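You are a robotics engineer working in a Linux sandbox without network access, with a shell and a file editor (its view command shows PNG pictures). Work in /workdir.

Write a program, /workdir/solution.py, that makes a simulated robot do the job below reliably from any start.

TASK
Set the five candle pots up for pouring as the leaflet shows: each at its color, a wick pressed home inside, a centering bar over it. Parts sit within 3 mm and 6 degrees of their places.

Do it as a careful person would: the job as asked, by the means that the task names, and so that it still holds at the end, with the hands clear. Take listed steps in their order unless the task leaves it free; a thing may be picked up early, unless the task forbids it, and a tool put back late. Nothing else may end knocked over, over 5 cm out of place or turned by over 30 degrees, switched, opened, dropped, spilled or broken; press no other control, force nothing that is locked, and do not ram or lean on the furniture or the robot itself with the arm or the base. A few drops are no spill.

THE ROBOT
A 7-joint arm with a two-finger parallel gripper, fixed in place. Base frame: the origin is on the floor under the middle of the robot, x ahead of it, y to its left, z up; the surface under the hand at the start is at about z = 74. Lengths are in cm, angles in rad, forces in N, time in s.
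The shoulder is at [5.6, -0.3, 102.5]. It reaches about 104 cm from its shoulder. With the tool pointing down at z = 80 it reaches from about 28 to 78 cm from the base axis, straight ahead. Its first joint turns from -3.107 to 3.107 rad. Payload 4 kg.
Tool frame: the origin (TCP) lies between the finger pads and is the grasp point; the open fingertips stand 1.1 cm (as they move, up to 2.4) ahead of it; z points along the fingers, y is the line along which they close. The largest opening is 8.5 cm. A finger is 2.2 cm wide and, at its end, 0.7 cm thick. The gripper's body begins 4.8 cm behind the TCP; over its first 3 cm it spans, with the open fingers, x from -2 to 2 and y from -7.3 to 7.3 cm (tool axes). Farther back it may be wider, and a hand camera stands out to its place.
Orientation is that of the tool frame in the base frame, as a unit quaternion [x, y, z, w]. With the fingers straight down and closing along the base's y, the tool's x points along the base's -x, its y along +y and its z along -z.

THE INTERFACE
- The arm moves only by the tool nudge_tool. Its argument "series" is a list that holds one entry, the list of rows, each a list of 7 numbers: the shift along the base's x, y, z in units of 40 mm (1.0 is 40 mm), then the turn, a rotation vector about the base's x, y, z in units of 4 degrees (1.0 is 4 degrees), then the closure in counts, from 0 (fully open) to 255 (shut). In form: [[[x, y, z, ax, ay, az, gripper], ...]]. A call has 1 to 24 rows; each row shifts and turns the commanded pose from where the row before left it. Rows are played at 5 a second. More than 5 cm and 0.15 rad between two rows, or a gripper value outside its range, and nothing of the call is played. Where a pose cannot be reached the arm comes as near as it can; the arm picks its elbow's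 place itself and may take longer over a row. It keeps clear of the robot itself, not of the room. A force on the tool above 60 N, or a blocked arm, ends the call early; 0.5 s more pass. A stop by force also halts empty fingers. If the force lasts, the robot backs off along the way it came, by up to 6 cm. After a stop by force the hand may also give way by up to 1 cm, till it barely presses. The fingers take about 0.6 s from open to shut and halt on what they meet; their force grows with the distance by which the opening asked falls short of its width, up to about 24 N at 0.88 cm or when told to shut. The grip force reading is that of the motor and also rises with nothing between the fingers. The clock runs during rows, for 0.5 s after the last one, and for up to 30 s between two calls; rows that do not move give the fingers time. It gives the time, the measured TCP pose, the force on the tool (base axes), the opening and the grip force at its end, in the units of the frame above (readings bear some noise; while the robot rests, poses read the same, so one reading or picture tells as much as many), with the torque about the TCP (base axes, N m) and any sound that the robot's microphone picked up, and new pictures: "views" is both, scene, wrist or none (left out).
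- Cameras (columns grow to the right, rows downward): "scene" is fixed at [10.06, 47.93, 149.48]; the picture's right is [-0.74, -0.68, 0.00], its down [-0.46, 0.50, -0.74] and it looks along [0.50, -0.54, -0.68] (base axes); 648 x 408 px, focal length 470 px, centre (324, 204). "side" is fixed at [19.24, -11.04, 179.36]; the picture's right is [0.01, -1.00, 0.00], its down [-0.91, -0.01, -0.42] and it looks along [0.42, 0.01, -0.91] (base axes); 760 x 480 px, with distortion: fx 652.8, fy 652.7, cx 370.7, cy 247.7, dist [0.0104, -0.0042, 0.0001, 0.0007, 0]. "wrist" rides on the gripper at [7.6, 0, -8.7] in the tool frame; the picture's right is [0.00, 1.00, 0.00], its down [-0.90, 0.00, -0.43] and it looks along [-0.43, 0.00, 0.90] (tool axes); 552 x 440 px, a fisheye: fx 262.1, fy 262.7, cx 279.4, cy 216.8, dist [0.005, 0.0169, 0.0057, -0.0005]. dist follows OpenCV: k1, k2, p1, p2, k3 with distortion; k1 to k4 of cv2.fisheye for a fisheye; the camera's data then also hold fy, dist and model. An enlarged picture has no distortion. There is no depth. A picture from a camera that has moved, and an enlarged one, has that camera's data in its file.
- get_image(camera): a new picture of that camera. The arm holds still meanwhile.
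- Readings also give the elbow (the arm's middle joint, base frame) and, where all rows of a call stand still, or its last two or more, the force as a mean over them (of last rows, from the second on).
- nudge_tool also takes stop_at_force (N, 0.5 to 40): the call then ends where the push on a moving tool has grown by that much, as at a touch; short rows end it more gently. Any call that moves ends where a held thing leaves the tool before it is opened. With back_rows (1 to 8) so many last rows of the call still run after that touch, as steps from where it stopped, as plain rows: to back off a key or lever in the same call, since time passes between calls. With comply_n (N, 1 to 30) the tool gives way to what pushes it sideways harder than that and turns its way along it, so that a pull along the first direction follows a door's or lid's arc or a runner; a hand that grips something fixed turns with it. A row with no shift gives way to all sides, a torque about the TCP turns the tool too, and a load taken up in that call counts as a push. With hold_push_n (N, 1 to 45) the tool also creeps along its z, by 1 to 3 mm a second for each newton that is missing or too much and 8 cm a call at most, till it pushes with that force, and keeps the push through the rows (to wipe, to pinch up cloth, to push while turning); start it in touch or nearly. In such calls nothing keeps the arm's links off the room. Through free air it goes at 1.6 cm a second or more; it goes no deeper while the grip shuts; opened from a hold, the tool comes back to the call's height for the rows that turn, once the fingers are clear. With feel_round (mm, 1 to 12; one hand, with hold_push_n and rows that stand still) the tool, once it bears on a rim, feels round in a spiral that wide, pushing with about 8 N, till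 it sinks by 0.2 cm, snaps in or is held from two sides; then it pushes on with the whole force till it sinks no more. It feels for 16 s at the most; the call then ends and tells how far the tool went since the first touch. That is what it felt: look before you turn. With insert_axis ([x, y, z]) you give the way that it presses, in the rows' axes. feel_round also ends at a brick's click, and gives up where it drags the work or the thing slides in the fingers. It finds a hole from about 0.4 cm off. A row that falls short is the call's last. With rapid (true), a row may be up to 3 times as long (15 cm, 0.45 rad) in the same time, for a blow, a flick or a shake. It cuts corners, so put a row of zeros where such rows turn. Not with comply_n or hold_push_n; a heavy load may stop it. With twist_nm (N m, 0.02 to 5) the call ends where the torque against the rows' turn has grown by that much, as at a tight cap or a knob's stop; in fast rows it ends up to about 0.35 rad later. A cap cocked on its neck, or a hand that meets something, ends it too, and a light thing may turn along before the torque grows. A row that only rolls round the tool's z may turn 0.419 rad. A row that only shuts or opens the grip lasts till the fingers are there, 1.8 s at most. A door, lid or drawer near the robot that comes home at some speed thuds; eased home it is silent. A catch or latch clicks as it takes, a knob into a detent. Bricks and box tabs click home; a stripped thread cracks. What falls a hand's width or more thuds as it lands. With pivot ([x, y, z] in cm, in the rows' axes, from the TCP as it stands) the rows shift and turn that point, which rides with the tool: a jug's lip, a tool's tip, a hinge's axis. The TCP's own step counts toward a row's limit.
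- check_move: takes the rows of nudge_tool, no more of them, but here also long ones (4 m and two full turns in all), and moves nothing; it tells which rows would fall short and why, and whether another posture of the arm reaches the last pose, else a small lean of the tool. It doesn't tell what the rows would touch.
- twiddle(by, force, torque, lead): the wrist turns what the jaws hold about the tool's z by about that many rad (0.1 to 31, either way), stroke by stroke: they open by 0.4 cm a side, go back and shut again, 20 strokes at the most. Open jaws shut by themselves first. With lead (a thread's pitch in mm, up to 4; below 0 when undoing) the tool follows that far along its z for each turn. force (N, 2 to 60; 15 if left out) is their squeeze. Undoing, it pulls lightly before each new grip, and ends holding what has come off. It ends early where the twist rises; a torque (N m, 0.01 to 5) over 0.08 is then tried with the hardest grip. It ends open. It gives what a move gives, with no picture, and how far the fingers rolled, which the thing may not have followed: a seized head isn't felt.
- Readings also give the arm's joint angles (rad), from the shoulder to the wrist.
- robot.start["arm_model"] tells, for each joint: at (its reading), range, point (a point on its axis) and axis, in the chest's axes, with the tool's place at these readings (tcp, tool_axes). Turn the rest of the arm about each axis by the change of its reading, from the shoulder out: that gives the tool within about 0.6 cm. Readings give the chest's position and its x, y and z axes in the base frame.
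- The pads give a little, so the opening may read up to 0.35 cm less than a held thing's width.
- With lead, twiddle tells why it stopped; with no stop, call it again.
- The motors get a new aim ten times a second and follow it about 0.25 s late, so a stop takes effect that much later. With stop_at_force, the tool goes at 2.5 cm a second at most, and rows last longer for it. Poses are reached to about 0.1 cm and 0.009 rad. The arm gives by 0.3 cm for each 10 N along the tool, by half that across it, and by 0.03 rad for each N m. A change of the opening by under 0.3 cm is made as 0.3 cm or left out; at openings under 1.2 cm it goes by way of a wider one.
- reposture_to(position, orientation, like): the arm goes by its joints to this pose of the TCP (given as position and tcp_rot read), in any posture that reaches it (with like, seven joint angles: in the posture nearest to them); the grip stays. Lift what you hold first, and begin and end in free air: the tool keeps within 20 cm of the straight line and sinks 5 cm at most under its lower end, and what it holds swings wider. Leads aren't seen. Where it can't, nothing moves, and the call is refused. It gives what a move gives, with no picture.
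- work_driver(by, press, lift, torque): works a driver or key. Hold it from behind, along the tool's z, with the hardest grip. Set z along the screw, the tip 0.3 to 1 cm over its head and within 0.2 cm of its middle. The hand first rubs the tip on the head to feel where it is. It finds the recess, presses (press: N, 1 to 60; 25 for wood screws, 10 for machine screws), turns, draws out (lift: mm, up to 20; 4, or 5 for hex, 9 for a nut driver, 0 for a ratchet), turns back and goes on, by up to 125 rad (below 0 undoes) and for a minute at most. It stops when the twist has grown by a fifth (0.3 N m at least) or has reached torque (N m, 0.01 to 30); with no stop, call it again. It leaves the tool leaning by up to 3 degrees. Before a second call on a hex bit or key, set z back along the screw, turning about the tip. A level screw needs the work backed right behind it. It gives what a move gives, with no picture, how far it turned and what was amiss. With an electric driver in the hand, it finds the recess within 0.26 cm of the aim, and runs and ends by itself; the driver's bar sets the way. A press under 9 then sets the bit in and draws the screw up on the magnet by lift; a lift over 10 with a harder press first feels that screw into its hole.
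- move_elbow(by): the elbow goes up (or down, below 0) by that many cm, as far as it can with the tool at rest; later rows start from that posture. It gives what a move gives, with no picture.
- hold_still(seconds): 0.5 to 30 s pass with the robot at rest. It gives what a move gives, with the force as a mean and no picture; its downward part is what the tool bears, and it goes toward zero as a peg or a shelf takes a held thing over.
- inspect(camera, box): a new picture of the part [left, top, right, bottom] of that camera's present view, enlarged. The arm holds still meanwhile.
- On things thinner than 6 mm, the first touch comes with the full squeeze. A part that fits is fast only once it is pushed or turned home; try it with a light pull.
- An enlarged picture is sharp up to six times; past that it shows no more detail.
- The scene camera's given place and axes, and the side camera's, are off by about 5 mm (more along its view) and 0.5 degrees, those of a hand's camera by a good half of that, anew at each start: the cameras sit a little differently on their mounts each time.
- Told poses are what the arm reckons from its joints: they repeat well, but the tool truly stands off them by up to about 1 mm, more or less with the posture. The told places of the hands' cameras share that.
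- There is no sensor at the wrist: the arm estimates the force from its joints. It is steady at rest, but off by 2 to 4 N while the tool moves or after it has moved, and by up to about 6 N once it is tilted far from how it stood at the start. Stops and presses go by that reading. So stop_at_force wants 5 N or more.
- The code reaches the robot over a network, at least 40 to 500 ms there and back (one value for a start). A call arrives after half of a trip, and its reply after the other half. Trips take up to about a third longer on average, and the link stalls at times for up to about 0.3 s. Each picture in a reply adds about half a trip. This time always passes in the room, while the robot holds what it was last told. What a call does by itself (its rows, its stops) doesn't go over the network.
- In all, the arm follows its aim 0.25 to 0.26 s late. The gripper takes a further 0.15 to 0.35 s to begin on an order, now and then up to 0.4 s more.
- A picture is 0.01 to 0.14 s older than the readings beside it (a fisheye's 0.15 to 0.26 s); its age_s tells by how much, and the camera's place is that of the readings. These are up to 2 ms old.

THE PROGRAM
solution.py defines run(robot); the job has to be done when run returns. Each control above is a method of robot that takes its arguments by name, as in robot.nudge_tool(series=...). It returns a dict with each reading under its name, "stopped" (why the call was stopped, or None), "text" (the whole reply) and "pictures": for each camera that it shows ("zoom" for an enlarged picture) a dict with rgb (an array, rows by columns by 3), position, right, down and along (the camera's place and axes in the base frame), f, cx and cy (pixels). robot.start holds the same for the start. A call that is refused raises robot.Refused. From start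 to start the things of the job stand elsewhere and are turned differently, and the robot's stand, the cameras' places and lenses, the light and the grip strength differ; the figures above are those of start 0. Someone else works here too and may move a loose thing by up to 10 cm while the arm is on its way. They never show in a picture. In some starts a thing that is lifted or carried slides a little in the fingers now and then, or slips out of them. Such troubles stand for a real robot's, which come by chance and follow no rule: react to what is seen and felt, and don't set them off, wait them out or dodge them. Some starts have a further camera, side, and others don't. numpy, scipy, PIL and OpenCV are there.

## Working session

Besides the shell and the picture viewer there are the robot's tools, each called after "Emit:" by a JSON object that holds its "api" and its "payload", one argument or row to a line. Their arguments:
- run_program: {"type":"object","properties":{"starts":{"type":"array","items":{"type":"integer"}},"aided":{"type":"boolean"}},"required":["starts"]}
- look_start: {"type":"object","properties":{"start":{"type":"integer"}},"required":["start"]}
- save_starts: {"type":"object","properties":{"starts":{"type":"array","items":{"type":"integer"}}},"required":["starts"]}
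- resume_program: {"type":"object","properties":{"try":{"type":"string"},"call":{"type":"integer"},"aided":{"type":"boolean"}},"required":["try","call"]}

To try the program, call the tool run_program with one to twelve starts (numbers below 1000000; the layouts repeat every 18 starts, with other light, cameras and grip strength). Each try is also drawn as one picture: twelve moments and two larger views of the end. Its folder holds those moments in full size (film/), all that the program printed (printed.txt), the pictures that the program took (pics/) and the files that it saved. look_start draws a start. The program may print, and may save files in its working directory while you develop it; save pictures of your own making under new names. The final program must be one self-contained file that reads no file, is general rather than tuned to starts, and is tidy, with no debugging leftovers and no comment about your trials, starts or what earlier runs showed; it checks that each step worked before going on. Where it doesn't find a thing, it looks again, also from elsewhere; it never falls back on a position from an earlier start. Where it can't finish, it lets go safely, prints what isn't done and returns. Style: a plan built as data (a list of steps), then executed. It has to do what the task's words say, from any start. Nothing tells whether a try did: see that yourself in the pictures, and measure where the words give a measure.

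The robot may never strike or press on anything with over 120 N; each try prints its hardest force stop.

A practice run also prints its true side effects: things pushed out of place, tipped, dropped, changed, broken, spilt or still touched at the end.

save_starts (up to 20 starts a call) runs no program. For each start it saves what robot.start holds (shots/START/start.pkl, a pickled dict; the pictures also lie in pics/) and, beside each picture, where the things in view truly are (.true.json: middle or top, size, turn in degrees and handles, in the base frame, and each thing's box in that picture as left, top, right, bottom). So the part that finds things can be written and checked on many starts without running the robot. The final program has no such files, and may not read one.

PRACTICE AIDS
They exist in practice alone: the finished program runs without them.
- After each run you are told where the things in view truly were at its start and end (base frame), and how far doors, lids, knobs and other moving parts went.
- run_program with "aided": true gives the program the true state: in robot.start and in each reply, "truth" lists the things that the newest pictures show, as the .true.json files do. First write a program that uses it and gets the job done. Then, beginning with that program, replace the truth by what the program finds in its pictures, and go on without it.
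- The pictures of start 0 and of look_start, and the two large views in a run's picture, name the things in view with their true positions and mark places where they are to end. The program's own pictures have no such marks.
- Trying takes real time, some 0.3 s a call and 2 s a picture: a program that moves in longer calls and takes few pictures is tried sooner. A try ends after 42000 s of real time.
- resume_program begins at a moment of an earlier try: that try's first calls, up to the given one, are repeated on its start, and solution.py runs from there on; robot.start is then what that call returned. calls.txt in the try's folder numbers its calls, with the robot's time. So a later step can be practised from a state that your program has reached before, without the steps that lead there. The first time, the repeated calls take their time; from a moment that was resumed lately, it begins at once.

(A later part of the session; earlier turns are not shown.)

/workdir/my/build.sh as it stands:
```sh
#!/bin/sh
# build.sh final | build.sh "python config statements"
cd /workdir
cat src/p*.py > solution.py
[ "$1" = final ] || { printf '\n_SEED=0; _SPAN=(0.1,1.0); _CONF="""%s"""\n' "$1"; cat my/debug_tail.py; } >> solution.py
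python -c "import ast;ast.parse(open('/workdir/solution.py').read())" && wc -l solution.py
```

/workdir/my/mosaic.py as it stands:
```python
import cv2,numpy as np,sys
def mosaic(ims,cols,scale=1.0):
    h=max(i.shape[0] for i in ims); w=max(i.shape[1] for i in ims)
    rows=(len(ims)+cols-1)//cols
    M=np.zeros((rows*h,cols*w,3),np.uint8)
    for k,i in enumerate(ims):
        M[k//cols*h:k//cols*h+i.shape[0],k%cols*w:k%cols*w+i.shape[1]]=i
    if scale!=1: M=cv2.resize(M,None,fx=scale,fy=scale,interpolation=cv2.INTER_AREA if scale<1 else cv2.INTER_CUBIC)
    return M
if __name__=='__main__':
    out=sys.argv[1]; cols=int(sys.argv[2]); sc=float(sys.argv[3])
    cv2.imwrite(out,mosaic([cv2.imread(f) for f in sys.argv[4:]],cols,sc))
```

```bash
cd /workdir && cat src/p5_fallen.py src/p6_job.py
```

```text
# ---------------------------------------------------------------- parts that lie anyhow

# The spans of redness, warmth and lightness, against the table, in which each thing's colour lies.
TONES = {"blue": ((-0.9, -3.0, -3.0), (0.0, -0.35, -0.4)), "teal": ((-3.0, -1.4, -3.0), (-0.35, -0.2, 0.0)),
         "red": ((0.27, -1.0, -3.0), (3.0, 3.0, 0.0)), "yellow": ((0.0, 0.45, -3.0), (0.3, 3.0, 0.2)),
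         "cream": ((-0.2, -0.35, -1.2), (-0.01, -0.04, 0.2)), "bar": ((0.025, -0.1, -1.5), (0.25, 0.4, 0.3)),
         "wick": ((-1.0, -1.0, -1.5), (0.3, -0.04, 1.0))}
VOXEL, SEARCH_SPAN = 0.2, 17.0
ANYHOW = (0.6, 0.6, 0.6, 0.2, 0.2, 0.2)


def likeness(view, part):
    """How much each pixel looks like the part, from -1 to 1; a wick is also a thin line, lit or else dark on the table."""
    rgb = cv2.GaussianBlur(view.rgb, (0, 0), 0.7)
    tones = np.stack([tone(rgb) - tone(view.table) for tone in (redness, warmth, lightness)], -1)
    low, high = TONES[part.colour if isinstance(part, Pot) else part.name]
    image = (np.minimum(tones - low, high - tones) / [0.025, 0.06, 0.15]).min(-1)
    if isinstance(part, Wick):
        patch = np.ones((8, 8), np.uint8)
        lit = cv2.morphologyEx(np.log(rgb[..., 2] + 12), cv2.MORPH_TOPHAT, patch)
        ground = cv2.morphologyEx(tones, cv2.MORPH_CLOSE, patch)
        shaded = (ground - tones)[..., 2] * (np.abs(ground) < [0.1, 0.1, 0.2]).all(-1)
        image = np.minimum(image, np.maximum(lit, shaded) / 0.08 - 1)
    return np.clip(image, -1, 1).astype(np.float32)


def evidence(view, part, room):
    """The likeness, but nothing against the part where a pot may hide it, and nothing where its like is known."""
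    def covered(shapes):
        mask = np.zeros(image.shape, np.uint8)
        for points in shapes:
            uv = view.project(points[view.camera.local(points)[:, 2] > 0])
            if len(uv) > 1:
                cv2.fillConvexPoly(mask, cv2.convexHull(uv.astype(np.int32)), 1)
        return cv2.dilate(mask, np.ones((5, 5), np.uint8)) > 0

    image = likeness(view, part)
    others = [other for other in room.parts if other is not part]
    pots = [other for other in others if isinstance(other, Pot)]
    behind_pot = covered(pot.solid().skin() for pot in pots)
    alike = [other.solid() for other in others if type(other) is type(part)] + room.leaflet_solids()
    alike = [solid.skin() for solid in alike + room.stand_solids() * isinstance(part, Bar)]
    if isinstance(part, Wick):
        rim = circle_points(2.65, 32)
        alike += [pot.pose.place(pair) for pot in pots for pair in zip(rim, np.roll(rim, 1, 0))]
    if not isinstance(part, Pot):
        dark = lightness(view.rgb) < lightness(view.table) - 0.45
        image[covered([room.board_solid().skin()]) & ~behind_pot & dark & (image > 0)] = 0
    image[covered(alike) | (behind_pot & (image < 0))] = 0
    return image


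def edginess(view):
    """How much of an edge there is at each pixel, from 0 to 1."""
    image = cv2.GaussianBlur(np.sqrt(view.rgb), (0, 0), 0.9)
    slope = np.linalg.norm(np.dstack(np.gradient(image, axis=(0, 1))), axis=-1)
    return np.tanh(slope / 0.6).astype(np.float32)


def climb(score, middles, reach):
    """The best middle and turn that many random climbs from the given middles come to."""
    random, count = np.random.default_rng(0), len(middles)
    turns = Rotation.from_quat(random.normal(size=(count, 4)))
    scores = score(middles, turns)
    for spread in np.geomspace(1.0, 0.05, 90):
        steps = random.normal(size=(2, count, 3)) * spread * random.uniform(size=(count, 1))
        moved, turned = middles + turns.apply(steps[0] * reach), turns * Rotation.from_rotvec(steps[1] / 2)
        middles, turns = np.concatenate([middles, moved]), Rotation.concatenate([turns, turned])
        scores = np.append(scores, score(moved, turned))
        kept = scores.reshape(2, count).argmax(0) * count + np.arange(count)
        count = max(int(0.93 * count), 600)
        kept = np.resize(kept[np.argsort(-scores[kept])][:int(0.93 * count)], count)
        middles, turns, scores = middles[kept], turns[kept], scores[kept]
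    return Pose(middles[0], turns[0].as_matrix()), scores[0]


def find_fallen(part, views, room, near):
    """Poses near a place at which the part's body and edges agree with all views; the best and lowest first."""
    corner = at_height(near - SEARCH_SPAN, TABLE_Z - 0.4)
    grid = corner + np.moveaxis(np.mgrid[:2 * SEARCH_SPAN:VOXEL, :2 * SEARCH_SPAN:VOXEL, :13:VOXEL], 0, -1)
    volume = np.zeros((2, *grid.shape[:3]), np.float32)
    for view in views:
        image = np.dstack([evidence(view, part, room), edginess(view)])
        for index, points in enumerate(grid):
            volume[:, index] += np.moveaxis(view.sample(view.project(points), image), -1, 0) * view.clear(points)
    volume /= max(len(views), 1)
    low = grid[0, 0, :, 2] < TABLE_Z + SOCKET_FLOOR + POT_FLOOR
    volume[0][..., low] -= 2 * (room.board_solid().distance(grid[:, :, low]) < -0.5)

    def score(middles, turns):
        axes = turns.as_matrix().transpose(0, 2, 1)
        body, edges = (ndimage.map_coordinates(values, (middles[:, None] + probes @ axes - corner).T / VOXEL,
                                               order=1, cval=-1).mean(0) for values, probes in zip(volume, part.probes))
        return body + part.edge_weight * (edges - 0.7) - 0.03 * (middles[:, 2] - TABLE_Z)

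    for _ in range(3):
        spots = volume[0] > 0.2
        if not spots.any():
            return
        chance = (volume[0][spots].astype(float) - 0.2) ** 2
        middles = np.random.default_rng(0).choice(grid[spots], 20000, p=chance / chance.sum())
        pose, best = climb(score, middles, 0.3 + 0.4 * part.probes[0].max(0))
        find_fallen.score = best
        if best < 0.2:
            return
        pose = pose @ level(-part.middle)
        yield pose
        volume[0][spots] *= part.solid(pose).distance(grid[spots]) > 0


def sights_of(part, pose, views, solids):
    """Each view that shows some of the part, with the edges that no solid hides from it."""
    for view in views:
        outline = part.contour(pose.local(view.camera.origin))
        rays = np.linspace(pose.place(outline.points), view.camera.origin, 40)
        free = np.all([solid.distance(rays) > -0.2 for solid in solids], axis=(0, 1))
        if free.sum() > 5:
            yield view, only(outline, free)


def fit_fallen(part, views, room, guess):
    """The pose near a guess, whichever way round, that fits close pictures best, or None."""
    solids = [room.board_solid(), *room.stand_solids(),
              *(other.solid() for other in room.parts if isinstance(other, Pot) and other is not part)]
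    middle, best, most = level(part.middle), None, 5.0
    fit_fallen.fits = []
    for flip in part.flips:
        pose, borne = guess @ middle @ flip @ middle.inverse, np.zeros(1)
        for reaches in ((1.0, 0.6, 0.3) if isinstance(part, Pot) else (0.6, 0.3), (0.2, 0.1, 0.06)):
            if sights := list(sights_of(part, pose, views, solids)):
                pose, borne = fit_pose(sights, pose, ANYHOW, reaches, faintest=part.faintest)
        fit_fallen.fits.append((pose, borne))
        if (merit := (borne - 0.5).sum() + part.signs(pose, views)) > most and borne.mean() > part.least_borne:
            best, most = pose, merit
    return best


# ---------------------------------------------------------------- the job

TRIES = 4
TALLEST = TABLE_Z + 11.0
SURVEY = [(0.0, 48, 0.0), (0.6, 48, 0.0), (0.6, 66, 0.35), (0.0, 66, 0.35), (-0.6, 66, 0.35), (-0.6, 48, 0.0)]
SECOND_SURVEY = [(angle, 56, 0.15) for angle in (-0.3, -0.1, 0.1, 0.3)]
CALIBRATION = [(-12, 14, 0, 0), (0, 14, 0, 0), (12, 14, 0, 0), (4, 18, -1.3, 0), (-4, 18, 1.3, 0), (0, 14, 0, 0.5)]
SEARCH_PLACES = [np.array([x, y, TABLE_Z]) for x in (50.0, 72.0) for y in (-42.0, -14.0, 14.0, 42.0)]
IN_HAND = (0.4, 0.25, 0.4, 0.01, 0.06, 0.015)
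UPRIGHT = (0.5, 0.5, 0, 0, 0, 0)


def lookout(angle, distance, tilt):
    return hand(at_height(SHOULDER + distance * heading(angle), TABLE_Z + 31), angle, tilt)


HOME = lookout(*SURVEY[0])


class Job:
    """The robot at work. `load` is the part in the fingers, `held` its pose there, `stray` a part that has fallen."""

    def __init__(self, robot):
        self.arm = Arm(robot)
        self.room = self.load = self.held = self.grip = self.stray = None
        self.checked, self.upsets = set(), 0

    # ---- looking

    def survey(self, places):
        self.arm.opening = FULL_OPENING
        views = []
        for place in places:
            self.arm.move(lookout(*place))
            views.append(self.arm.view())
        return views

    def get_bearings(self):
        """Finds the board, calibrates the camera on its labels, and maps the table."""
        arm, views = self.arm, []
        arm.take_posture(HOME)
        for places in (SURVEY, SECOND_SURVEY):
            views += self.survey(places)
            if found := next(filter(None, map(find_board, views[::-1 if self.upsets else 1])), None):
                break
        else:
            raise Mishap("the board is not in sight")
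        board, colours = found
        close = []
        for y, height, swing, tilt in CALIBRATION:
            arm.move(hand(board.place([-3.0, y, height]), board.yaw + swing, tilt))
            close.append(arm.zoom(board.place(LABELS.points[np.abs(LABELS.points[:, 1] - y) < 12])))
        board, mount, error = calibrate(close, board)
        if error > 0.06:
            raise Mishap("the labels do not fit the pictures")
        arm.mount, self.room = mount, Room(board, colours)
        for view in views:
            self.room.update(view.remount(mount))

    def search(self):
        """Maps anew where the loose parts stand."""
        room = self.room
        self.arm.opening = FULL_OPENING
        self.travel(HOME)
        room.parts = [part for part in room.parts if part.placed or not part.stands_ready()]
        for view in self.survey(SURVEY):
            room.update(view)

    def ready_parts(self, kind, colour):
        """The loose parts of a kind that stand ready; if there is none, one has fallen and is to be picked up."""
        room = self.room
        if not room.loose(kind, colour):
            self.search()
        ready = [part for part in room.loose(kind, colour) if part.stands_ready()]
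        if not ready:
            self.stray = next(iter(room.loose(kind, colour)), kind(room.board, colour))
            raise Mishap(f"no {kind.name} stands ready")
        return ready

    def look_round(self, point, shown=None):
        """Pictures of a place from several sides, enlarged if the points to be shown are given."""
        self.arm.opening = FULL_OPENING
        out, views, skin = azimuth(point), [], hand_skin(FULL_OPENING)
        for aside, least_tilt in ((-13, 0.0), (0, -0.3), (13, 0.0), (0, 0.65)):
            beside = at_height(point, max(point[2] + 14, TABLE_Z + 18)) + aside * heading(out + np.pi / 2)
            poses = (hand(beside - 17 * np.tan(tilt) * heading(out), out, tilt)
                     for tilt in np.arange(least_tilt, 1.0, 0.1))
            pose = next((pose for pose in poses
                         if reachable(pose) and clearance(self.room.solids(), pose.place(skin)) > 2.0), None)
            if pose:
                self.travel(pose)
                views.append(self.arm.view() if shown is None else self.arm.zoom(shown))
        return views

    def locate(self, part):
        """Looks for a part however it lies, first where it was last known; tells whether it was found."""
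        room, last = self.room, at_height(part.solid().middle, TABLE_Z + 5)
        for place in [last, *sorted(SEARCH_PLACES, key=lambda place: apart(place, last))]:
            views = self.look_round(place)
            room.stand = next(filter(None, map(find_stand, views)), room.stand)
            for guess in find_fallen(part, views, room, place):
                solid = part.solid(guess)
                if pose := fit_fallen(part, self.look_round(solid.middle, solid.skin()), room, guess):
                    part.pose = pose
                    return True
        return False

    def measure(self, part, spread, view=None):
        """Corrects the pose of a part from a close picture; tells whether it is there."""
        pose, borne = part.fit([view or self.arm.zoom(part.solid().skin())], part.pose, spread, 0.4)
        if borne.mean() > 0.5:
            part.pose = pose
        return borne.mean() > 0.5

    def sits(self, part, target, spread):
        """Looks whether a part is in its place."""
        part.placed = (self.measure(part, spread) and apart(part.pose.origin, target.origin) < 0.3
                       and abs(wrap(part.pose.yaw - target.yaw, np.pi)) < 0.09)
        return part.placed

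    def check_load(self):
        """Measures how the part lies in the fingers, in which it may have slid down or swung."""
        part, tool = self.load, self.arm.tool
        pads = level(1.5 * UP)
        guesses = [(tool @ pads @ Pose(np.zeros(3), turn(Y * swing)) @ pads.inverse @ self.held).moved(-slide * UP)
                   for swing in (0, 0.08, -0.08, 0.16, -0.16, 0.24, -0.24) for slide in np.arange(0, 2.6, 0.5)]
        outline = part.outline(guesses[0].local(tool.place(self.arm.camera_on_tool.origin)))
        view = self.arm.zoom(np.concatenate([guess.place(outline.points) for guess in guesses[:18]]))
        best, most = None, 0.65
        for guess in guesses:
            pose, borne = part.fit([view], guess, IN_HAND, 0.35, tool.axes)
            if borne.mean() > most + 0.02:
                best, most = pose, borne.mean()
            if most > 0.88:
                break
        if best is None:
            raise Mishap(f"the {part.name} is not where it should be in the fingers")
        self.held = tool.inverse @ best

    # ---- moving

    def travel(self, goal):
        """Goes to a pose over and past everything; a load is carried low, and over the bare table where it can be."""
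        arm, room, part = self.arm, self.room, self.load
        skin, headroom, cruise = hand_skin(max(arm.opening, arm.width)), 1.5, TALLEST + 2.5
        if part:
            skin, headroom = np.concatenate([skin, part.solid(self.held).skin()]), part.headroom
            cruise = TABLE_Z if room.tall_things_known() else cruise
        way = find_way(arm.aim, goal, skin, Relief(room.solids(but=part)), headroom, cruise, bool(part))
        arm.move(way[0], way, goal, stride=3.0 if part else 4.5)

    def tool_for(self, pose):
        """The tool's pose that gives the load this one."""
        return pose @ self.held.inverse

    def hover(self, pose, point):
        """Holds the load at a pose, exactly so for one point of it."""
        self.arm.move(self.tool_for(pose), stride=1.5)
        self.arm.align(self.held.place(point), pose.place(point))

    def above(self, target):
        return (self.arm.tool @ self.held).origin[2] - target.origin[2]

    def sink(self, target, beyond, stride, force):
        """Lowers the load onto the target; gives how far above it the load is when it stops."""
        self.arm.lower(self.arm.aim.origin[2] - self.above(target) - beyond, stride, force)
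        if not self.holding():
            raise Mishap(f"the {self.load.name} has left the fingers")
        return self.above(target)

    # ---- taking and putting down

    def holding(self):
        return self.arm.width > self.grip.width - min(0.4, self.grip.width / 2)

    def choose_grip(self, parts):
        """The part and grip that cost least and have room; failing that, those with the most room."""
        options = sorted(((grip, part) for part in parts for grip in part.grips()), key=lambda option: option[0].cost)
        skins = {opening: hand_skin(opening) for opening in {grip.opening for grip, _ in options}}
        best, least = None, np.inf
        for grip, part in options:
            if grip.cost > least:
                break
            points = grip.tool.place(skins[grip.opening])
            room = clearance(self.room.solids(but=part), np.concatenate([points, points + 2.5 * UP]))
            cost = grip.cost + 3.0 * max(0.8 - room, 0.0) + 0.03 * abs(twist(grip.tool) - twist(self.arm.aim))
            if room > 0.05 and cost < least:
                best, least = (part, grip), cost
        if best is None:
            raise Mishap("there is no room for the fingers")
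        return best

    def close_on(self, part, grip):
        """Comes straight down on a part and closes the fingers on it."""
        arm = self.arm
        arm.opening, self.stray = grip.opening, part
        arm.move(within_reach(grip.tool.at_height(arm.aim.origin[2])))
        if arm.lower(grip.tool.origin[2], 0.5, 8) and arm.tool.origin[2] > grip.tool.origin[2] + 0.4:
            raise Mishap(f"the fingers met something above the {part.name}")
        arm.grip(0.0)
        self.grip = grip
        if not self.holding() or arm.width > grip.width + 0.25:
            raise Mishap(f"the fingers did not close on the {part.name}")
        self.load, self.held = part, part.seized(arm.tool, grip.width)

    def take(self, kind, colour=None, choose=list):
        """Finds a loose part, looks at it from close by, and closes the fingers on it."""
        arm, room = self.arm, self.room
        for _ in range(8):
            part, planned = self.choose_grip(choose(self.ready_parts(kind, colour)))
            arm.opening = FULL_OPENING
            self.travel(within_reach(planned.tool.at_height(TABLE_Z + part.look_from)))
            view = arm.view()
            seen = part in room.update(view)
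            if not (self.measure(part, ON_TABLE if kind is Bar else UPRIGHT, view) or seen) or not part.stands_ready():
                room.parts.remove(part)
                continue
            _, grip = self.choose_grip([part])
            if apart(grip.tool.origin, planned.tool.origin) > 2.0 or abs(twist(grip.tool) - twist(planned.tool)) > 0.6:
                continue
            self.close_on(part, grip)
            if grip.width < BAR_LENGTH:
                return part
            self.set_aside()
            self.stray = None
        raise Mishap(f"no {kind.name} could be taken")

    def let_go(self, pose, rise):
        self.arm.grip(min(self.grip.width + 1.1, FULL_OPENING))
        self.load.pose, self.load = pose, None
        self.arm.rise(rise)

    def set_aside(self):
        """Puts the load down on a free spot of the table: upright, or else lying so that it is easy to stand up."""
        arm, part, solids = self.arm, self.load, self.room.solids(but=self.load)
        lean, resting = part.rest(self.held)
        handy = np.pi / 2 if lean and self.grip.width != BAR_WIDTH else 0.0
        options = []
        for angle, distance in itertools.product(np.arange(-0.9, 0.91, 0.1), np.arange(40.0, 68.0, 3.0)):
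            spot = at_height(SHOULDER + distance * heading(angle), 0.0)
            room = clearance(solids, spot + (TABLE_Z + 0.5) * UP)
            cost = apart(spot, arm.aim.origin) + 4 * max(9 - room, 0) + 3 * max(distance - 49, 0)
            if spot[0] > 43 and room > 5.5:
                options += [(cost + 12 * abs(abs(side) - handy), level(spot, angle + side) @ resting)
                            for side in np.arange(-1.6, 1.7, 0.4)]
        skin = hand_skin(FULL_OPENING)
        tool = next((tool for _, tool in sorted(options, key=lambda option: option[0])
                     if reachable(tool) and reachable(tool.moved(part.lift * UP))
                     and clearance(solids, tool.place(skin)) > 1.5), None)
        if tool is None:
            raise Mishap("there is no free spot")
        self.travel(tool.moved(part.headroom * UP))
        self.sink(tool @ self.held, 1.5, 0.15, 5)
        self.let_go(tool @ self.held, 8.0)

    # ---- after a mishap

    def attempt(self, action, *details):
        """Tells whether an action went through."""
        try:
            action(*details)
        except (Mishap, self.arm.robot.Refused) as trouble:
            print(f"Trouble: {trouble}")
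            self.upsets += 1
            return False
        return True

    def recover(self):
        """Gets the hand empty and clear."""
        arm = self.arm
        self.checked.clear()
        arm.play([arm.aim] * 3)
        if self.load and self.holding() and not self.attempt(self.set_aside) and self.load and self.holding():
            arm.lower(TABLE_Z, 0.3, 5)
        if self.load:
            self.load.pose, self.load = arm.tool @ self.held, None
        arm.grip(min(arm.width + 0.8, FULL_OPENING))
        arm.rise(max(TALLEST + 3.0 - arm.aim.origin[2], 0.0))
        if self.room:
            self.straighten_arm()

    def straighten_arm(self):
        if self.arm.contorted:
            self.travel(HOME)
            self.arm.take_posture(HOME)

    def tidy(self):
        """Finds the stray part; unless it stands ready, takes it and puts it down as near to upright as can be."""
        room, part, self.stray = self.room, self.stray, None
        room.parts = [other for other in room.parts if other is not part]
        if not self.locate(part):
            raise Mishap(f"the {part.name} is nowhere to be seen")
        room.parts.append(part)
        if part.stands_ready():
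            return
        self.straighten_arm()
        _, grip = self.choose_grip([part])
        self.arm.opening = grip.opening
        self.travel(grip.tool.moved(part.lift * UP))
        self.close_on(part, grip)
        self.set_aside()
        self.straighten_arm()

    # ---- the steps

    def seat_pot(self, colour):
        target = self.room.socket(colour)
        pot = self.take(Pot, colour)
        over = target.moved(3.3 * UP)
        self.travel(self.tool_for(over))
        for _ in range(3):
            self.check_load()
            self.hover(target.moved(1.8 * UP), -POT_HEIGHT * UP)
            if self.sink(target, 0.25, 0.2, 6) > 0.4:
                self.arm.feel_down(0.3, 10)
            if self.above(target) < 0.4:
                break
            self.arm.move(self.tool_for(over), stride=1.5)
        else:
            raise Mishap("the pot does not go into its socket")
        self.let_go(target, 7.0)
        if not self.sits(pot, target, UPRIGHT):
            raise Mishap("the pot does not sit in its socket")
        self.stray = None

    def press_wick(self, colour):
        arm, room, pot = self.arm, self.room, self.room.placed(Pot, colour)
        target = pot.pose.moved((POT_FLOOR + TAB_TOP - POT_HEIGHT) * UP)
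        wick = self.take(Wick, choose=lambda wicks: [min(wicks, key=lambda w: room.board.local(w.pose.origin)[1])])
        self.travel(self.tool_for(target.moved(9.0 * UP)))
        self.check_load()
        if not self.sits(pot, room.socket(colour), UPRIGHT):
            raise Mishap("the pot is no longer in its socket")
        arm.move(self.tool_for(target.moved(7.0 * UP)))
        self.hover(target.moved(0.7 * UP), np.zeros(3))
        arm.heard = ""
        self.sink(target, 0.55, 0.08, 25)
        self.let_go(target, 6.0)
        if "snap" not in arm.heard:
            self.press_from_above(target)
        wick.colour, wick.placed, self.stray = colour, True, None
        self.measure(pot, UPRIGHT)

    def press_from_above(self, target):
        """Presses on the end of a wick with the shut fingers."""
        arm = self.arm
        tip = target.place((WICK_LENGTH - TAB_TOP) * UP)
        arm.grip(0.0)
        arm.move(hand(tip + UP, target.yaw) @ level([0.0, -0.35, -fingertips(0.0)]))
        arm.lower(arm.aim.origin[2] - 2.3, 0.1, 30)
        arm.rise(4.0)
        if "snap" not in arm.heard:
            raise Mishap("the wick did not snap home")

    def lay_bar(self, colour):
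        pot = self.room.placed(Pot, colour)
        target = pot.pose.moved((BAR_HEIGHT - BAR_LUG) * UP)
        bar = self.take(Bar)
        over = target.moved(6.0 * UP)
        self.travel(self.tool_for(over))
        for aside in (0 * X, 0.15 * X, -0.15 * X, 0.15 * Y, -0.15 * Y):
            self.check_load()
            self.hover(target.moved(aside + 4.7 * UP), -BAR_HEIGHT * UP)
            if self.sink(target, 0.25, 0.25, 6) < 0.2:
                break
            self.arm.move(self.tool_for(over), stride=1.5)
        else:
            raise Mishap("the bar does not go over the wick")
        self.let_go(self.arm.tool @ self.held, 7.0)
        if not self.sits(bar, target, ON_TABLE):
            raise Mishap("the bar does not sit on its pot")
        bar.colour, self.stray = colour, None

    def check(self, colour):
        """Looks whether a finished pot is still as it should be."""
        pot, bar = self.room.placed(Pot, colour), self.room.placed(Bar, colour)
        target = pot.pose.moved((BAR_HEIGHT - BAR_LUG) * UP)
        self.arm.opening = FULL_OPENING
        self.travel(hand(target.origin + 9.0 * UP, target.yaw))
        if not self.sits(bar, target, ON_TABLE):
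            bar.colour, self.stray = None, bar
            raise Mishap("the bar no longer sits on its pot")
        self.checked.add(colour)

    def done(self, kind, colour):
        return colour in self.checked if kind is None else bool(self.room.placed(kind, colour))


# A step is done once the part of its kind is placed at its colour, and it needs the part of another kind there.
Step = namedtuple("Step", "stage words action colour kind needs")


def make_plan(room):
    def distance(colour):
        return min((apart(pot.pose.origin, SHOULDER) for pot in room.loose(Pot, colour)), default=np.inf)

    nearest_first = sorted(room.colours, key=distance)
    return ([Step(1, "seat the {} pot", Job.seat_pot, colour, Pot, None) for colour in nearest_first]
            + [Step(2, "press a wick into the {} pot", Job.press_wick, colour, Wick, Pot) for colour in room.colours]
            + [Step(3, "lay a bar on the {} pot", Job.lay_bar, colour, Bar, Wick) for colour in room.colours[::-1]]
            + [Step(4, "check the {} pot", Job.check, colour, None, Bar) for colour in room.colours])


def execute(job, plan):
    """Does the steps stage by stage. After a mishap it clears the hand and picks up, and comes back to that step."""
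    tries = Counter()

    def due(step):
        return (tries[step] < TRIES and not job.done(step.kind, step.colour)
                and (step.needs is None or job.done(step.needs, step.colour)))

    while step := min(filter(due, plan), key=lambda step: (step.stage, tries[step]), default=None):
        tries[step] += 1
        if job.attempt(step.action, job, step.colour):
            continue
        job.attempt(job.recover)
        for _ in range(2 * TRIES):
            if job.stray and not job.attempt(job.tidy):
                job.attempt(job.recover)
        job.stray = None


def run(robot):
    job = Job(robot)
    for _ in range(TRIES):
        if job.attempt(job.get_bearings):
            break
        job.attempt(job.recover)
    else:
        print("Nothing is done: the board was not found.")
        return
    plan = make_plan(job.room)
    execute(job, plan)
    job.attempt(job.travel, HOME)
    undone = [step.words.format(step.colour) for step in plan if not job.done(step.kind, step.colour)]
    print(f"Not done: {'; '.join(undone)}." if undone else "All five pots are set up.")
```

```bash
cd /workdir && cat my/debug_tail.py my/t_dry.py my/lg.sh my/pic.py
```

```text
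# ======== debug appendix (never part of the final program)
import pickle as _pk, time as _t, traceback as _tb
_LOG=[]; _TXT=open('log.txt','w'); _ST={}
np.set_printoptions(precision=2,suppress=True,linewidth=200)
def _say(*a): print(*a,file=_TXT,flush=True)
def _snap():
    r=_ST['job'].room; T=lambda p:p and (p.origin,p.axes)
    return r and dict(board=T(r.board),colours=r.colours,stand=T(r.stand),leaflet=T(r.leaflet),parts=[(p.name,T(p.pose),p.colour,p.placed) for p in r.parts])
class _Spy:
    def __init__(s,r): s.r=r; s.start=r.start; s.Refused=r.Refused; s.n=0; s.last=r.start
    def __getattr__(s,name):
        f=getattr(s.r,name)
        def g(**kw):
            s.n+=1; drop=False
            if name=='nudge_tool' and _ST.get('drop_row') is not None:
                rows=kw['series'][0]; k=_ST['drop_row']
                if k<len(rows):
                    c=max(255*(1-(s.last['width']+1.0)/8.53),0); drop=True; _ST['drop_row']=None
                    kw=dict(series=[(rows[:k]+[r[:6]+[c] for r in rows[k:k+3]])[:24]]); _say('   DEBUG DROP')
                else: _ST['drop_row']-=len(rows)
            try:
                r=f(**kw)
                if drop: r=dict(f(series=[[[0]*6+[255]]*3]),stopped='debug drop: the held thing left the tool')
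            except Exception as e: _say(s.n,name,'REFUSED',e); raise
            if name in('get_image','inspect'):
                p=r['pictures']['zoom' if name=='inspect' else 'wrist']; _ST['truth']=r.get('truth')
                _LOG.append(dict(room=_snap(),tag=_ST.get('tag',''),n=s.n,pic=dict(p,rgb=cv2.imencode('.jpg',p['rgb'],[1,97])[1]),read={k:v for k,v in s.last.items() if k not in('pictures','truth','text')},truth=r.get('truth'),mount=_ST['job'].arm.mount.copy(),fits=[]))
                _say(s.n,name,'pic',len(_LOG)-1)
            else:
                s.last=r
                _say(s.n,name[:5],len(kw.get('series',[[]])[0]),{k:v for k,v in kw.items() if k in('stop_at_force','hold_push_n')} or '','t%.0f'%r['time_s'],r['position'],'F',r['force'],'w',r['width'],r.get('heard') or '',(r['stopped'] or '')[:150])
            return r
        return g
_fit=Part.fit
def _pfit(self,views,guess,spread,reach,frame=np.eye(3)):
    p,b=_fit(self,views,guess,spread,reach,frame)
    if len(views)==1:
        for e in _LOG[::-1][:1]: e['fits'].append((self.name,p.origin,p.axes,b.mean()))
        if _LOG and len(_LOG[-1]['fits'])>1: return p,b
        _say('   fit',p.origin,'d',(p.origin-guess.origin)@frame,'rot',np.degrees(rotation_vector(p.axes@guess.axes.T))@frame,'borne %.2f'%b.mean(),*_truth(self,p))
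    return p,b
Part.fit=_pfit
def _truth(part,p):
    k={'wick':'tabbed'}.get(part.name,part.name); mid=part.solid(p).middle
    c=[t for t in _ST.get('truth') or [] if k in t['name']]
    if not c: return ''
    t=min(c,key=lambda t:np.linalg.norm(t['centre']-mid)); return ('err',mid-t['centre'],t['tilt'],t['yaw'])
_cal=calibrate
def calibrate(v,b):
    r=_cal(v,b); _say('   calib',r[0].origin,'%.4f'%r[0].yaw,r[1][:3],np.degrees(r[1][3:]),'%.3f'%r[2]); return r
def _wrap(name,top):
    f=getattr(Job,name)
    def g(self,*a,**k):
        _ST['job']=self
        if top: _ST['tag']=name+' '+' '.join(x for x in a if isinstance(x,str))
        if name not in('choose_grip','sink','check_load'): _say('==' if top else '  -',name,*[x for x in a if isinstance(x,(str,float))])
        try: r=f(self,*a,**k)
        except Mishap as e:
            _say('!! MISHAP in',name,e)
            if top or name=='tidy': print('#%d'%self.arm.robot.n,name,end=' ')
            raise
        if name=='choose_grip': _say('     ',r[0].name,r[0].pose.origin,'cost %.2f twist %.2f lean %.2f open'%(r[1].cost,twist(r[1].tool),np.pi-r[1].tool.lean),r[1].opening)
        if name=='sink': _say('      above %.2f'%r)
        if name=='check_load' and len(_LOG[-1]['fits'])>1:
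            _say('      refit',len(_LOG[-1]['fits']),'best %.2f'%max(f[3] for f in _LOG[-1]['fits']),self.held.origin,*_truth(self.load,self.arm.tool@self.held))
        if name=='locate' and r: _say('      located',a[0].name,a[0].solid().middle,'lean %.0f'%np.degrees(a[0].pose.lean),'score %.2f'%find_fallen.score,'borne %.2f'%max(f[1].mean() for f in fit_fallen.fits),*_truth(a[0],a[0].pose))
        return r
    setattr(Job,name,g)
for _n in ('get_bearings','seat_pot','press_wick','lay_bar','check'): _wrap(_n,True)
for _n in ('search','choose_grip','sink','press_from_above','set_aside','recover','tidy','locate','check_load'):
    if hasattr(Job,_n): _wrap(_n,False)
_DROP=dict(pot=0.0,wick=0.0,bar=0.0); _RNG=[]; _TIP=dict(pot=0.0,wick=0.0,bar=0.0)
exec(_CONF)
_travel=Job.travel; _play=Arm.play
def _dtravel(self,goal):
    if not _RNG: _RNG.append(np.random.default_rng(int(self.arm.robot.start['pictures']['wrist']['rgb'].sum())+_SEED))
    if self.load and _ST['tag'] not in _ST.setdefault('once',set()):
        _ST['once'].add(_ST['tag'])
        if _RNG[0].random()<_DROP[self.load.name]:
            if _RNG[0].random()<_TIP[self.load.name]:
                self.arm.rise(7.0); a=self.arm.aim
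                for _ in range(30):
                    ax=a.axes[:,0]*_RNG[0].choice([-1,1]) if self.load.name=='bar' else heading(_RNG[0].uniform(0,6.3))
                    g=Pose(a.origin+2*UP,turn(ax*_RNG[0].uniform(0.9,1.25))@a.axes)
                    if reachable(g) and clearance(self.room.solids(but=self.load),g.place(hand_skin(6)))>1:
                        self.arm.move(g); self.arm.grip(min(self.arm.width+2,8.5)); self.arm.grip(0.0); self.arm.move(a); _say('   DEBUG TIP DROP'); raise Mishap('debug tip drop')
            _ST['drop']=_RNG[0].uniform(*_SPAN)
    return _travel(self,goal)
def _dplay(self,poses,**o):
    if _ST.get('drop') is not None: _ST['drop_row']=int(_ST.pop('drop')*(len(poses)-3))
    return _play(self,poses,**o)
Job.travel=_dtravel; Arm.play=_dplay
_run=run
def run(robot):
    spy=_Spy(robot); t=_t.process_time()
    try: _run(spy)
    except Exception: _tb.print_exc(file=_TXT); print(_tb.format_exc()[-600:])
    finally:
        _say('cpu %.0f'%(_t.process_time()-t)); _pk.dump(_LOG,open('log2.pkl','wb'))
# dry run of the planning (no pictures, ideal arm) over the true layouts
from data import *
import time
m=load_src()
class FakeArm(m.Arm):
    def __init__(s): s.aim=m.lookout(0,48,0); s.opening=8.53; s.heard='snap'; s.rows=0; s.touched=False; s.trace=[]; s.w=8.53
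    tool=property(lambda s:s.aim); width=property(lambda s:max(s.opening,s.w if s.opening<0.1 else 0))
    def play(s,poses,**o):
        for p in poses:
            assert np.linalg.norm(p.origin-s.aim.origin)<5 and np.linalg.norm(m.rotation_vector(p.axes@s.aim.axes.T))<0.15
            if not m.reachable(p): print('   unreachable row',p.origin,np.linalg.norm(m.wrist(p)))
            s.aim=p; s.trace.append((p,J.load))
        s.rows+=len(poses); s.heard='snap'
    def view(s): return None
def room_of(s):
    T=layout(s); P={}
    import re
    for t in T:
        if not any(t['name']==k[0] and m.apart(t['centre'],k[1])<1 for k in P): P[(t['name'],tuple(t['centre']))]=t
    L=survey(18+s); views=[m.View(e['pic'] if 'pic' in e else e,np.zeros(6)) for e in L] if 0 else None
    return list(P.values())
if __name__=='__main__':
  for s in map(int,sys.argv[1:]):
    L=survey(18+s); pics=[e['pic'] if isinstance(e,dict) else e[1] for e in L]
    views=[m.View(p,np.zeros(6)) for p in pics]
    b,c=next(filter(None,map(m.find_board,views))); room=m.Room(b,c)
    for v in views: room.update(v)
    J=m.Job.__new__(m.Job); J.arm=FakeArm(); J.room=room; J.load=J.stray=None; J.checked=set()
    room.update=lambda v:list(room.parts); J.measure=lambda *a:True; J.upsets=0; J.check_load=lambda:None
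    co=J.close_on
    def close_on(p,g): J.arm.w=g.width; co(p,g)
    J.close_on=close_on
    t=time.process_time(); n=[len(room.loose(k)) for k in (m.Pot,m.Wick,m.Bar)]
    im=np.full((600,1300,3),255,np.uint8); px=lambda p:(int((62-p[1])*9),int((100-p[0])*9))
    for so in room.solids(): cv2.polylines(im,[cv2.convexHull(np.array([px(p) for p in so.skin()]))],True,(0,0,0))
    for st in m.make_plan(room):
        if st.needs and not J.done(st.needs,st.colour): print('skip',st.words); continue
        try: st.action(J,st.colour)
        except m.Mishap as e: print(s,st.colour,st.words,e); J.load=None
    for (a,l),(b,_) in zip(J.arm.trace,J.arm.trace[1:]):
        if l: cv2.line(im,px(a.origin),px(b.origin),tuple(int(x) for x in cv2.applyColorMap(np.uint8([[np.clip((a.origin[2]-76)*14,0,255)]]),cv2.COLORMAP_JET)[0,0]),2)
    cv2.imwrite('a.png',im)
    print(s,n,'rows',J.arm.rows,'cpu %.0f'%(time.process_time()-t))
#!/bin/sh
# usage: lg.sh RUN FROMCALL TOCALL
awk -v a=$2 -v b=$3 '{ if ($1 ~ /^[0-9]+$/) n=$1; if (n+0>=a && n+0<=b) print }' /workdir/runs/$1/log.txt | sed 's/stopped in row/STOP/; s/; the commanded.*//; s/the force on the tool changed by as much as was asked/force/; s/{.stop_at_force.: \([0-9]*\)}/saf\1/; s/ candle pot//; s/centering //; s/tabbed //' | cut -c1-170
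# usage: pic.py RUN n1 n2 ... (pic indices) ; writes my/a.png with fits overlaid
from data import *
m=load_src()
run=sys.argv[1]; L=pickle.load(open(f'/workdir/runs/{run}/log2.pkl','rb'))
def view(e,m=m):
    p=dict(e['pic'],rgb=cv2.imdecode(e['pic']['rgb'],1)); return m.View(p,e['mount'])
if __name__=='__main__':
    ims=[]
    for a in sys.argv[2:]:
        e=L[int(a)]; v=view(e)
        items=[({'pot':m.Pot,'wick':m.Wick,'bar':m.Bar}[o].outline(m.Pose(p,ax).local(v.camera.origin)),m.Pose(p,ax)) for o,p,ax,b in sorted(e['fits'],key=lambda f:-f[3])[:1]]
        ims.append(overlay(m,v,items,1.0,f"{a} n{e['n']}"))
    cv2.imwrite('/workdir/my/a.png',mosaic(ims,min(len(ims),3) if len(ims)!=4 else 2))
```

```bash
cd /workdir/my && cat data.py && (timeout 560 python t_dry.py 0 1 2 3 4 5 6 7 8 > a.txt 2>&1 & timeout 560 python t_dry.py 9 10 11 12 13 14 15 16 17 > b.txt 2>&1; wait); cat a.txt b.txt
```

```text
import sys,glob,pickle,cv2,json,numpy as np
sys.path.insert(0,'/workdir/my')
from mosaic import mosaic
def load_src(parts=None):
    ns={'__name__':'sol'}
    import types
    m=types.ModuleType('sol'); sys.modules['sol']=m
    for f in sorted(glob.glob('/workdir/src/p*.py')):
        exec(compile(open(f).read(),f,'exec'),m.__dict__)
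    return m
def survey(s): return pickle.load(open(glob.glob(f'/workdir/runs/00[89]_start{s}')[0]+'/log.pkl','rb'))
def layout(s):
    T={}
    for c in ('scene','side','wrist'):
        for t in json.load(open(f'/workdir/shots/{s%18}/pics/000_{c}.true.json'))['things']:
            T[(t['name'],tuple(t['centre']))]=t
    return list(T.values())
np.set_printoptions(precision=3,suppress=True,linewidth=170)
def overlay(m,v,items,scale=1.0,tag=''):
    im=cv2.resize(v.rgb[...,::-1].astype(np.uint8),None,fx=scale,fy=scale,interpolation=cv2.INTER_CUBIC)
    for o,p in items:
        e=m.find_edges(v,o,p,0.06); ok=e.found&(abs(m.misfit(v,o,p,e))<np.maximum(0.04,1/e.scale))
        for (a,b),k in zip(v.project(p.place(o.points))*scale,ok):
            if abs(a)<9999 and abs(b)<9999: cv2.circle(im,(int((a-.5)*16),int((b-.5)*16)),18,(0,255,0) if k else (255,0,255),-1,cv2.LINE_AA,4)
    cv2.putText(im,tag,(5,22),0,0.6,(0,0,255),2)
    return im
0 [5, 5, 5] rows 1430 cpu 5
1 [5, 5, 5] rows 1329 cpu 5
2 [5, 5, 5] rows 1439 cpu 6
3 [5, 5, 5] rows 1406 cpu 5
4 [5, 5, 5] rows 1376 cpu 5
5 [5, 5, 5] rows 1355 cpu 5
6 [5, 5, 5] rows 1439 cpu 5
7 [5, 5, 6] rows 1413 cpu 6
8 [5, 5, 6] rows 1413 cpu 6
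9 [5, 5, 5] rows 1358 cpu 5
10 [5, 5, 5] rows 1334 cpu 5
11 [5, 5, 5] rows 1353 cpu 5
12 [5, 5, 5] rows 1363 cpu 5
13 [5, 5, 5] rows 1335 cpu 5
14 [5, 5, 5] rows 1410 cpu 5
15 [5, 5, 5] rows 1319 cpu 5
16 [5, 5, 5] rows 1449 cpu 5
17 [5, 5, 8] rows 1346 cpu 6
```

```bash
cd /workdir && sh my/build.sh '_sk=Job.sink; Job.sink=lambda s,t,b,st,f: _sk(s,t,-0.12 if f==25 else b,st,f); _DROP.update(bar=.4); _TIP.update(bar=.5); _SEED=3'
```

```text
1783 solution.py
```

Emit:
{"api": "run_program", "payload": {
  "starts": [4,11],
  "aided": true
}}

```text
start 4: the program ran to its end; ended at 874 s after 404 calls; force stops 0; side effects: none; picture: runs/022_start4/film.png
truly, at the start (base frame, cm): red candle pot middle [68.8, 35.8, 77.1], turned 142.0 degrees; centering bar middle [51.5, -30.0, 74.7], turned -18.0 degrees; cream candle pot middle [71.6, 25.0, 77.1], turned 55.0 degrees; centering bar middle [61.9, -31.8, 74.7], turned -114.0 degrees; teal candle pot middle [58.8, 25.2, 77.1], turned 25.0 degrees; centering bar middle [70.0, -32.1, 74.7], turned 175.0 degrees; yellow candle pot middle [73.8, 15.6, 77.1], turned -140.0 degrees; centering bar middle [68.3, -49.5, 74.7], turned 93.0 degrees; blue candle pot middle [57.8, 41.2, 77.1], turned -112.0 degrees; centering bar middle [50.1, -44.5, 74.7], turned 45.0 degrees; tabbed wick middle [72.5, 6.6, 79.5], turned -90.0 degrees; tabbed wick middle [72.6, 1.4, 79.5], turned -90.0 degrees; tabbed wick middle [72.6, -3.8, 79.5], turned -90.0 degrees; tabbed wick middle [72.6, -9.0, 79.5], turned -90.0 degrees; tabbed wick middle [72.7, -14.2, 79.5], turned -90.0 degrees; wick stand middle [72.6, -3.8, 74.8], turned -90.0 degrees
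truly, at the end (base frame, cm): red candle pot middle [59.6, 13.7, 77.9], turned 111.0 degrees; centering bar middle [59.7, 5.5, 81.4], turned 0.0 degrees; cream candle pot middle [59.7, 5.5, 77.9], turned 34.0 degrees; centering bar middle [59.7, -19.8, 81.4], turned 0.0 degrees; teal candle pot middle [59.6, -3.0, 77.9], turned 0.0 degrees; centering bar middle [59.7, -3.0, 81.4], turned -180.0 degrees; yellow candle pot middle [59.7, -11.4, 77.9], turned -147.0 degrees; centering bar middle [59.8, -11.4, 81.4], turned 180.0 degrees; blue candle pot middle [59.6, -19.8, 77.9], turned -144.0 degrees; centering bar middle [59.7, 13.7, 81.4], turned 180.0 degrees; tabbed wick middle [59.6, 13.7, 80.1], turned -95.0 degrees; tabbed wick middle [59.7, 5.5, 80.1], turned -90.0 degrees; tabbed wick middle [59.6, -3.0, 80.1], turned -84.0 degrees; tabbed wick middle [59.7, -11.4, 80.1], turned -79.0 degrees; tabbed wick middle [59.6, -19.8, 80.1], turned -71.0 degrees; wick stand middle [72.6, -3.8, 74.8], turned -90.0 degrees
#205 lay_bar Trouble: debug drop: the held thing left the tool
#261 lay_bar Trouble: debug tip drop
#333 lay_bar Trouble: debug tip drop
All five pots are set up.

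start 11: the program ran to its end; ended at 585 s after 270 calls; force stops 0; side effects: none; picture: runs/022_start11/film.png
truly, at the start (base frame, cm): red candle pot middle [69.0, 38.8, 77.1], turned 107.0 degrees; centering bar middle [43.8, -23.1, 74.7], turned 113.0 degrees; cream candle pot middle [72.0, 22.1, 77.1], turned -34.0 degrees; centering bar middle [69.4, -29.4, 74.7], turned 0.0 degrees; teal candle pot middle [49.9, 18.7, 77.1], turned -127.0 degrees; centering bar middle [67.5, -46.6, 74.7], turned -66.0 degrees; yellow candle pot middle [76.9, 10.0, 77.1], turned -12.0 degrees; centering bar middle [41.2, -38.9, 74.7], turned 101.0 degrees; blue candle pot middle [55.9, 38.2, 77.1], turned -1.0 degrees; centering bar middle [48.4, -45.2, 74.7], turned 52.0 degrees; tabbed wick middle [75.0, -0.9, 79.5], turned -92.0 degrees; tabbed wick middle [74.8, -6.1, 79.5], turned -92.0 degrees; tabbed wick middle [74.6, -11.3, 79.5], turned -92.0 degrees; tabbed wick middle [74.4, -16.5, 79.5], turned -92.0 degrees; tabbed wick middle [74.2, -21.7, 79.5], turned -92.0 degrees
truly, at the end (base frame, cm): red candle pot middle [59.7, 8.8, 77.9], turned 75.0 degrees; centering bar middle [59.7, -8.1, 81.4], turned 180.0 degrees; cream candle pot middle [59.7, 0.4, 77.9], turned -53.0 degrees; centering bar middle [59.7, 8.9, 81.4], turned 0.0 degrees; teal candle pot middle [59.6, -8.1, 77.9], turned -149.0 degrees; centering bar middle [59.5, -24.7, 81.4], turned 0.0 degrees; yellow candle pot middle [59.7, -16.4, 77.9], turned -20.0 degrees; centering bar middle [59.8, 0.3, 81.4], turned -179.0 degrees; blue candle pot middle [59.5, -24.8, 77.9], turned -33.0 degrees; centering bar middle [59.7, -16.4, 81.4], turned 180.0 degrees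; tabbed wick middle [59.7, 8.8, 80.1], turned -93.0 degrees; tabbed wick middle [59.7, 0.4, 80.1], turned -88.0 degrees; tabbed wick middle [59.6, -8.1, 80.1], turned -69.0 degrees; tabbed wick middle [59.7, -16.4, 80.1], turned -74.0 degrees; tabbed wick middle [59.5, -24.8, 80.1], turned -69.0 degrees; wick stand middle [74.6, -11.2, 74.8], turned -92.0 degrees
All five pots are set up.
```

```bash
cd /workdir && grep -n -A9 "press_from_above" runs/022_start11/log.txt | cut -c1-200 | head -70; grep -c snap runs/022_start11/log.txt runs/022_start4/log.txt
```

```text
159:  - press_from_above
160-114 nudge 2  t259 [59.26, -24.75, 89.58] F [-0.3, -2.8, -0.9] w 0.0  
161-115 nudge 3  t260 [59.56, -24.37, 88.24] F [-2.3, -1.7, 0.0] w 0.0  
162-116 nudge 23 {'stop_at_force': 30} t266 [59.73, -24.36, 87.03] F [-3.5, 1.5, 16.5] w 0.0 snap 
163-117 nudge 4  t267 [59.6, -24.3, 89.93] F [-0.2, -0.8, 1.4] w 0.0  
164-118 inspect pic 30
165-   fit [ 59.53 -24.75  81.  ] d [-0.05 -0.04  0.  ] rot [0. 0. 0.] borne 0.95 err [0.03 0.05 0.  ] 0 -33.0
166-== press_wick yellow
167-      wick [ 74.27 -16.42  74.95] cost 0.05 twist 0.00 lean 0.05 open 2.5
168-119 nudge 9  t271 [74.23, -16.41, 89.04] F [0.1, -2.4, -1.1] w 8.48  
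--
187:  - press_from_above
188-133 nudge 2  t295 [59.68, -16.44, 89.54] F [-0.7, -1.8, 0.1] w 0.0  
189-134 nudge 2  t296 [59.69, -16.07, 88.21] F [1.1, -1.5, -0.1] w 0.0  
190-135 nudge 23 {'stop_at_force': 30} t302 [59.77, -16.03, 87.04] F [-5.2, -0.8, 17.1] w 0.0 snap 
191-136 nudge 4  t303 [59.74, -16.06, 89.93] F [-1.0, -2.2, -1.2] w 0.0  
192-137 inspect pic 34
193-   fit [ 59.7 -16.4  81. ] d [-0.01 -0.04  0.  ] rot [0. 0. 0.] borne 0.90 err [-0.  0.  0.] 0 -19.0
194-== press_wick teal
195-      wick [ 74.57 -11.11  74.95] cost 0.00 twist 0.00 lean 0.00 open 2.5
196-138 nudge 9  t307 [74.63, -11.07, 89.11] F [-1.6, -1.0, -0.5] w 8.48  
--
215:  - press_from_above
216-152 nudge 2  t331 [59.54, -8.01, 89.6] F [-0.6, -2.0, -0.5] w 0.0  
217-153 nudge 2  t332 [59.69, -7.64, 88.26] F [-2.1, -1.5, 0.9] w 0.0  
218-154 nudge 23 {'stop_at_force': 30} t337 [59.71, -7.64, 85.96] F [-0.3, -1.2, 0.2] w 0.0 snap 
219-155 nudge 4  t339 [59.71, -7.58, 89.96] F [-2.0, -2.1, 0.6] w 0.0  
220-156 inspect pic 38
221-   fit [59.64 -8.05 81.  ] d [-0.04 -0.11  0.  ] rot [0. 0. 0.] borne 0.85 err [0.04 0.05 0.  ] 0 -149.0
222-== press_wick cream
223-      wick [74.71 -5.89 74.95] cost 0.00 twist 0.00 lean 0.00 open 2.5
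224-157 nudge 9  t342 [74.74, -5.88, 89.07] F [-1.9, -1.8, -0.2] w 8.51  
--
242:  - press_from_above
243-170 nudge 2  t365 [59.74, 0.29, 89.63] F [0.6, -0.4, -1.1] w 0.0  
244-171 nudge 2  t366 [59.75, 0.72, 88.18] F [-0.6, -1.4, 1.9] w 0.0  
245-172 nudge 23 {'stop_at_force': 30} t371 [59.81, 0.71, 87.05] F [-4.5, -3.0, 20.6] w 0.0 snap 
246-173 nudge 4  t373 [59.76, 0.7, 89.91] F [-2.3, -2.1, -1.2] w 0.0  
247-174 inspect pic 42
248-   fit [59.73  0.37 81.  ] d [-0.01 -0.02  0.  ] rot [0. 0. 0.] borne 0.92 err [ 0.03 -0.03  0.  ] 0 -53.0
249-== press_wick red
250-      wick [75.05 -0.7  74.95] cost 0.00 twist 0.00 lean 0.00 open 2.5
251-175 nudge 9  t377 [75.09, -0.66, 89.09] F [-1.1, 0.1, 0.2] w 8.48  
--
269:  - press_from_above
270-188 nudge 2  t400 [59.75, 8.7, 89.59] F [-1.9, -0.5, -0.7] w 0.0  
271-189 nudge 2  t401 [59.74, 9.11, 88.21] F [-0.9, -2.4, 1.5] w 0.0  
272-190 nudge 23 {'stop_at_force': 30} t406 [59.76, 9.18, 87.03] F [-4.2, -2.6, 17.7] w 0.0 snap 
273-191 nudge 4  t408 [59.74, 9.13, 90.03] F [-0.5, -2.3, -0.2] w 0.0  
274-192 inspect pic 46
275-   fit [59.7   8.84 81.  ] d [-0.03  0.03  0.  ] rot [0. 0. 0.] borne 0.80 err [-0.    0.04  0.  ] 0 75.0
276-== lay_bar red
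277-      bar [ 69.5  -29.21  75.4 ] cost 0.04 twist 0.43 lean 0.00 open 3.6
278-193 nudge 18  t414 [69.5, -29.26, 85.06] F [-0.3, 0.4, 2.9] w 8.51  
runs/022_start11/log.txt:5
runs/022_start4/log.txt:5
```

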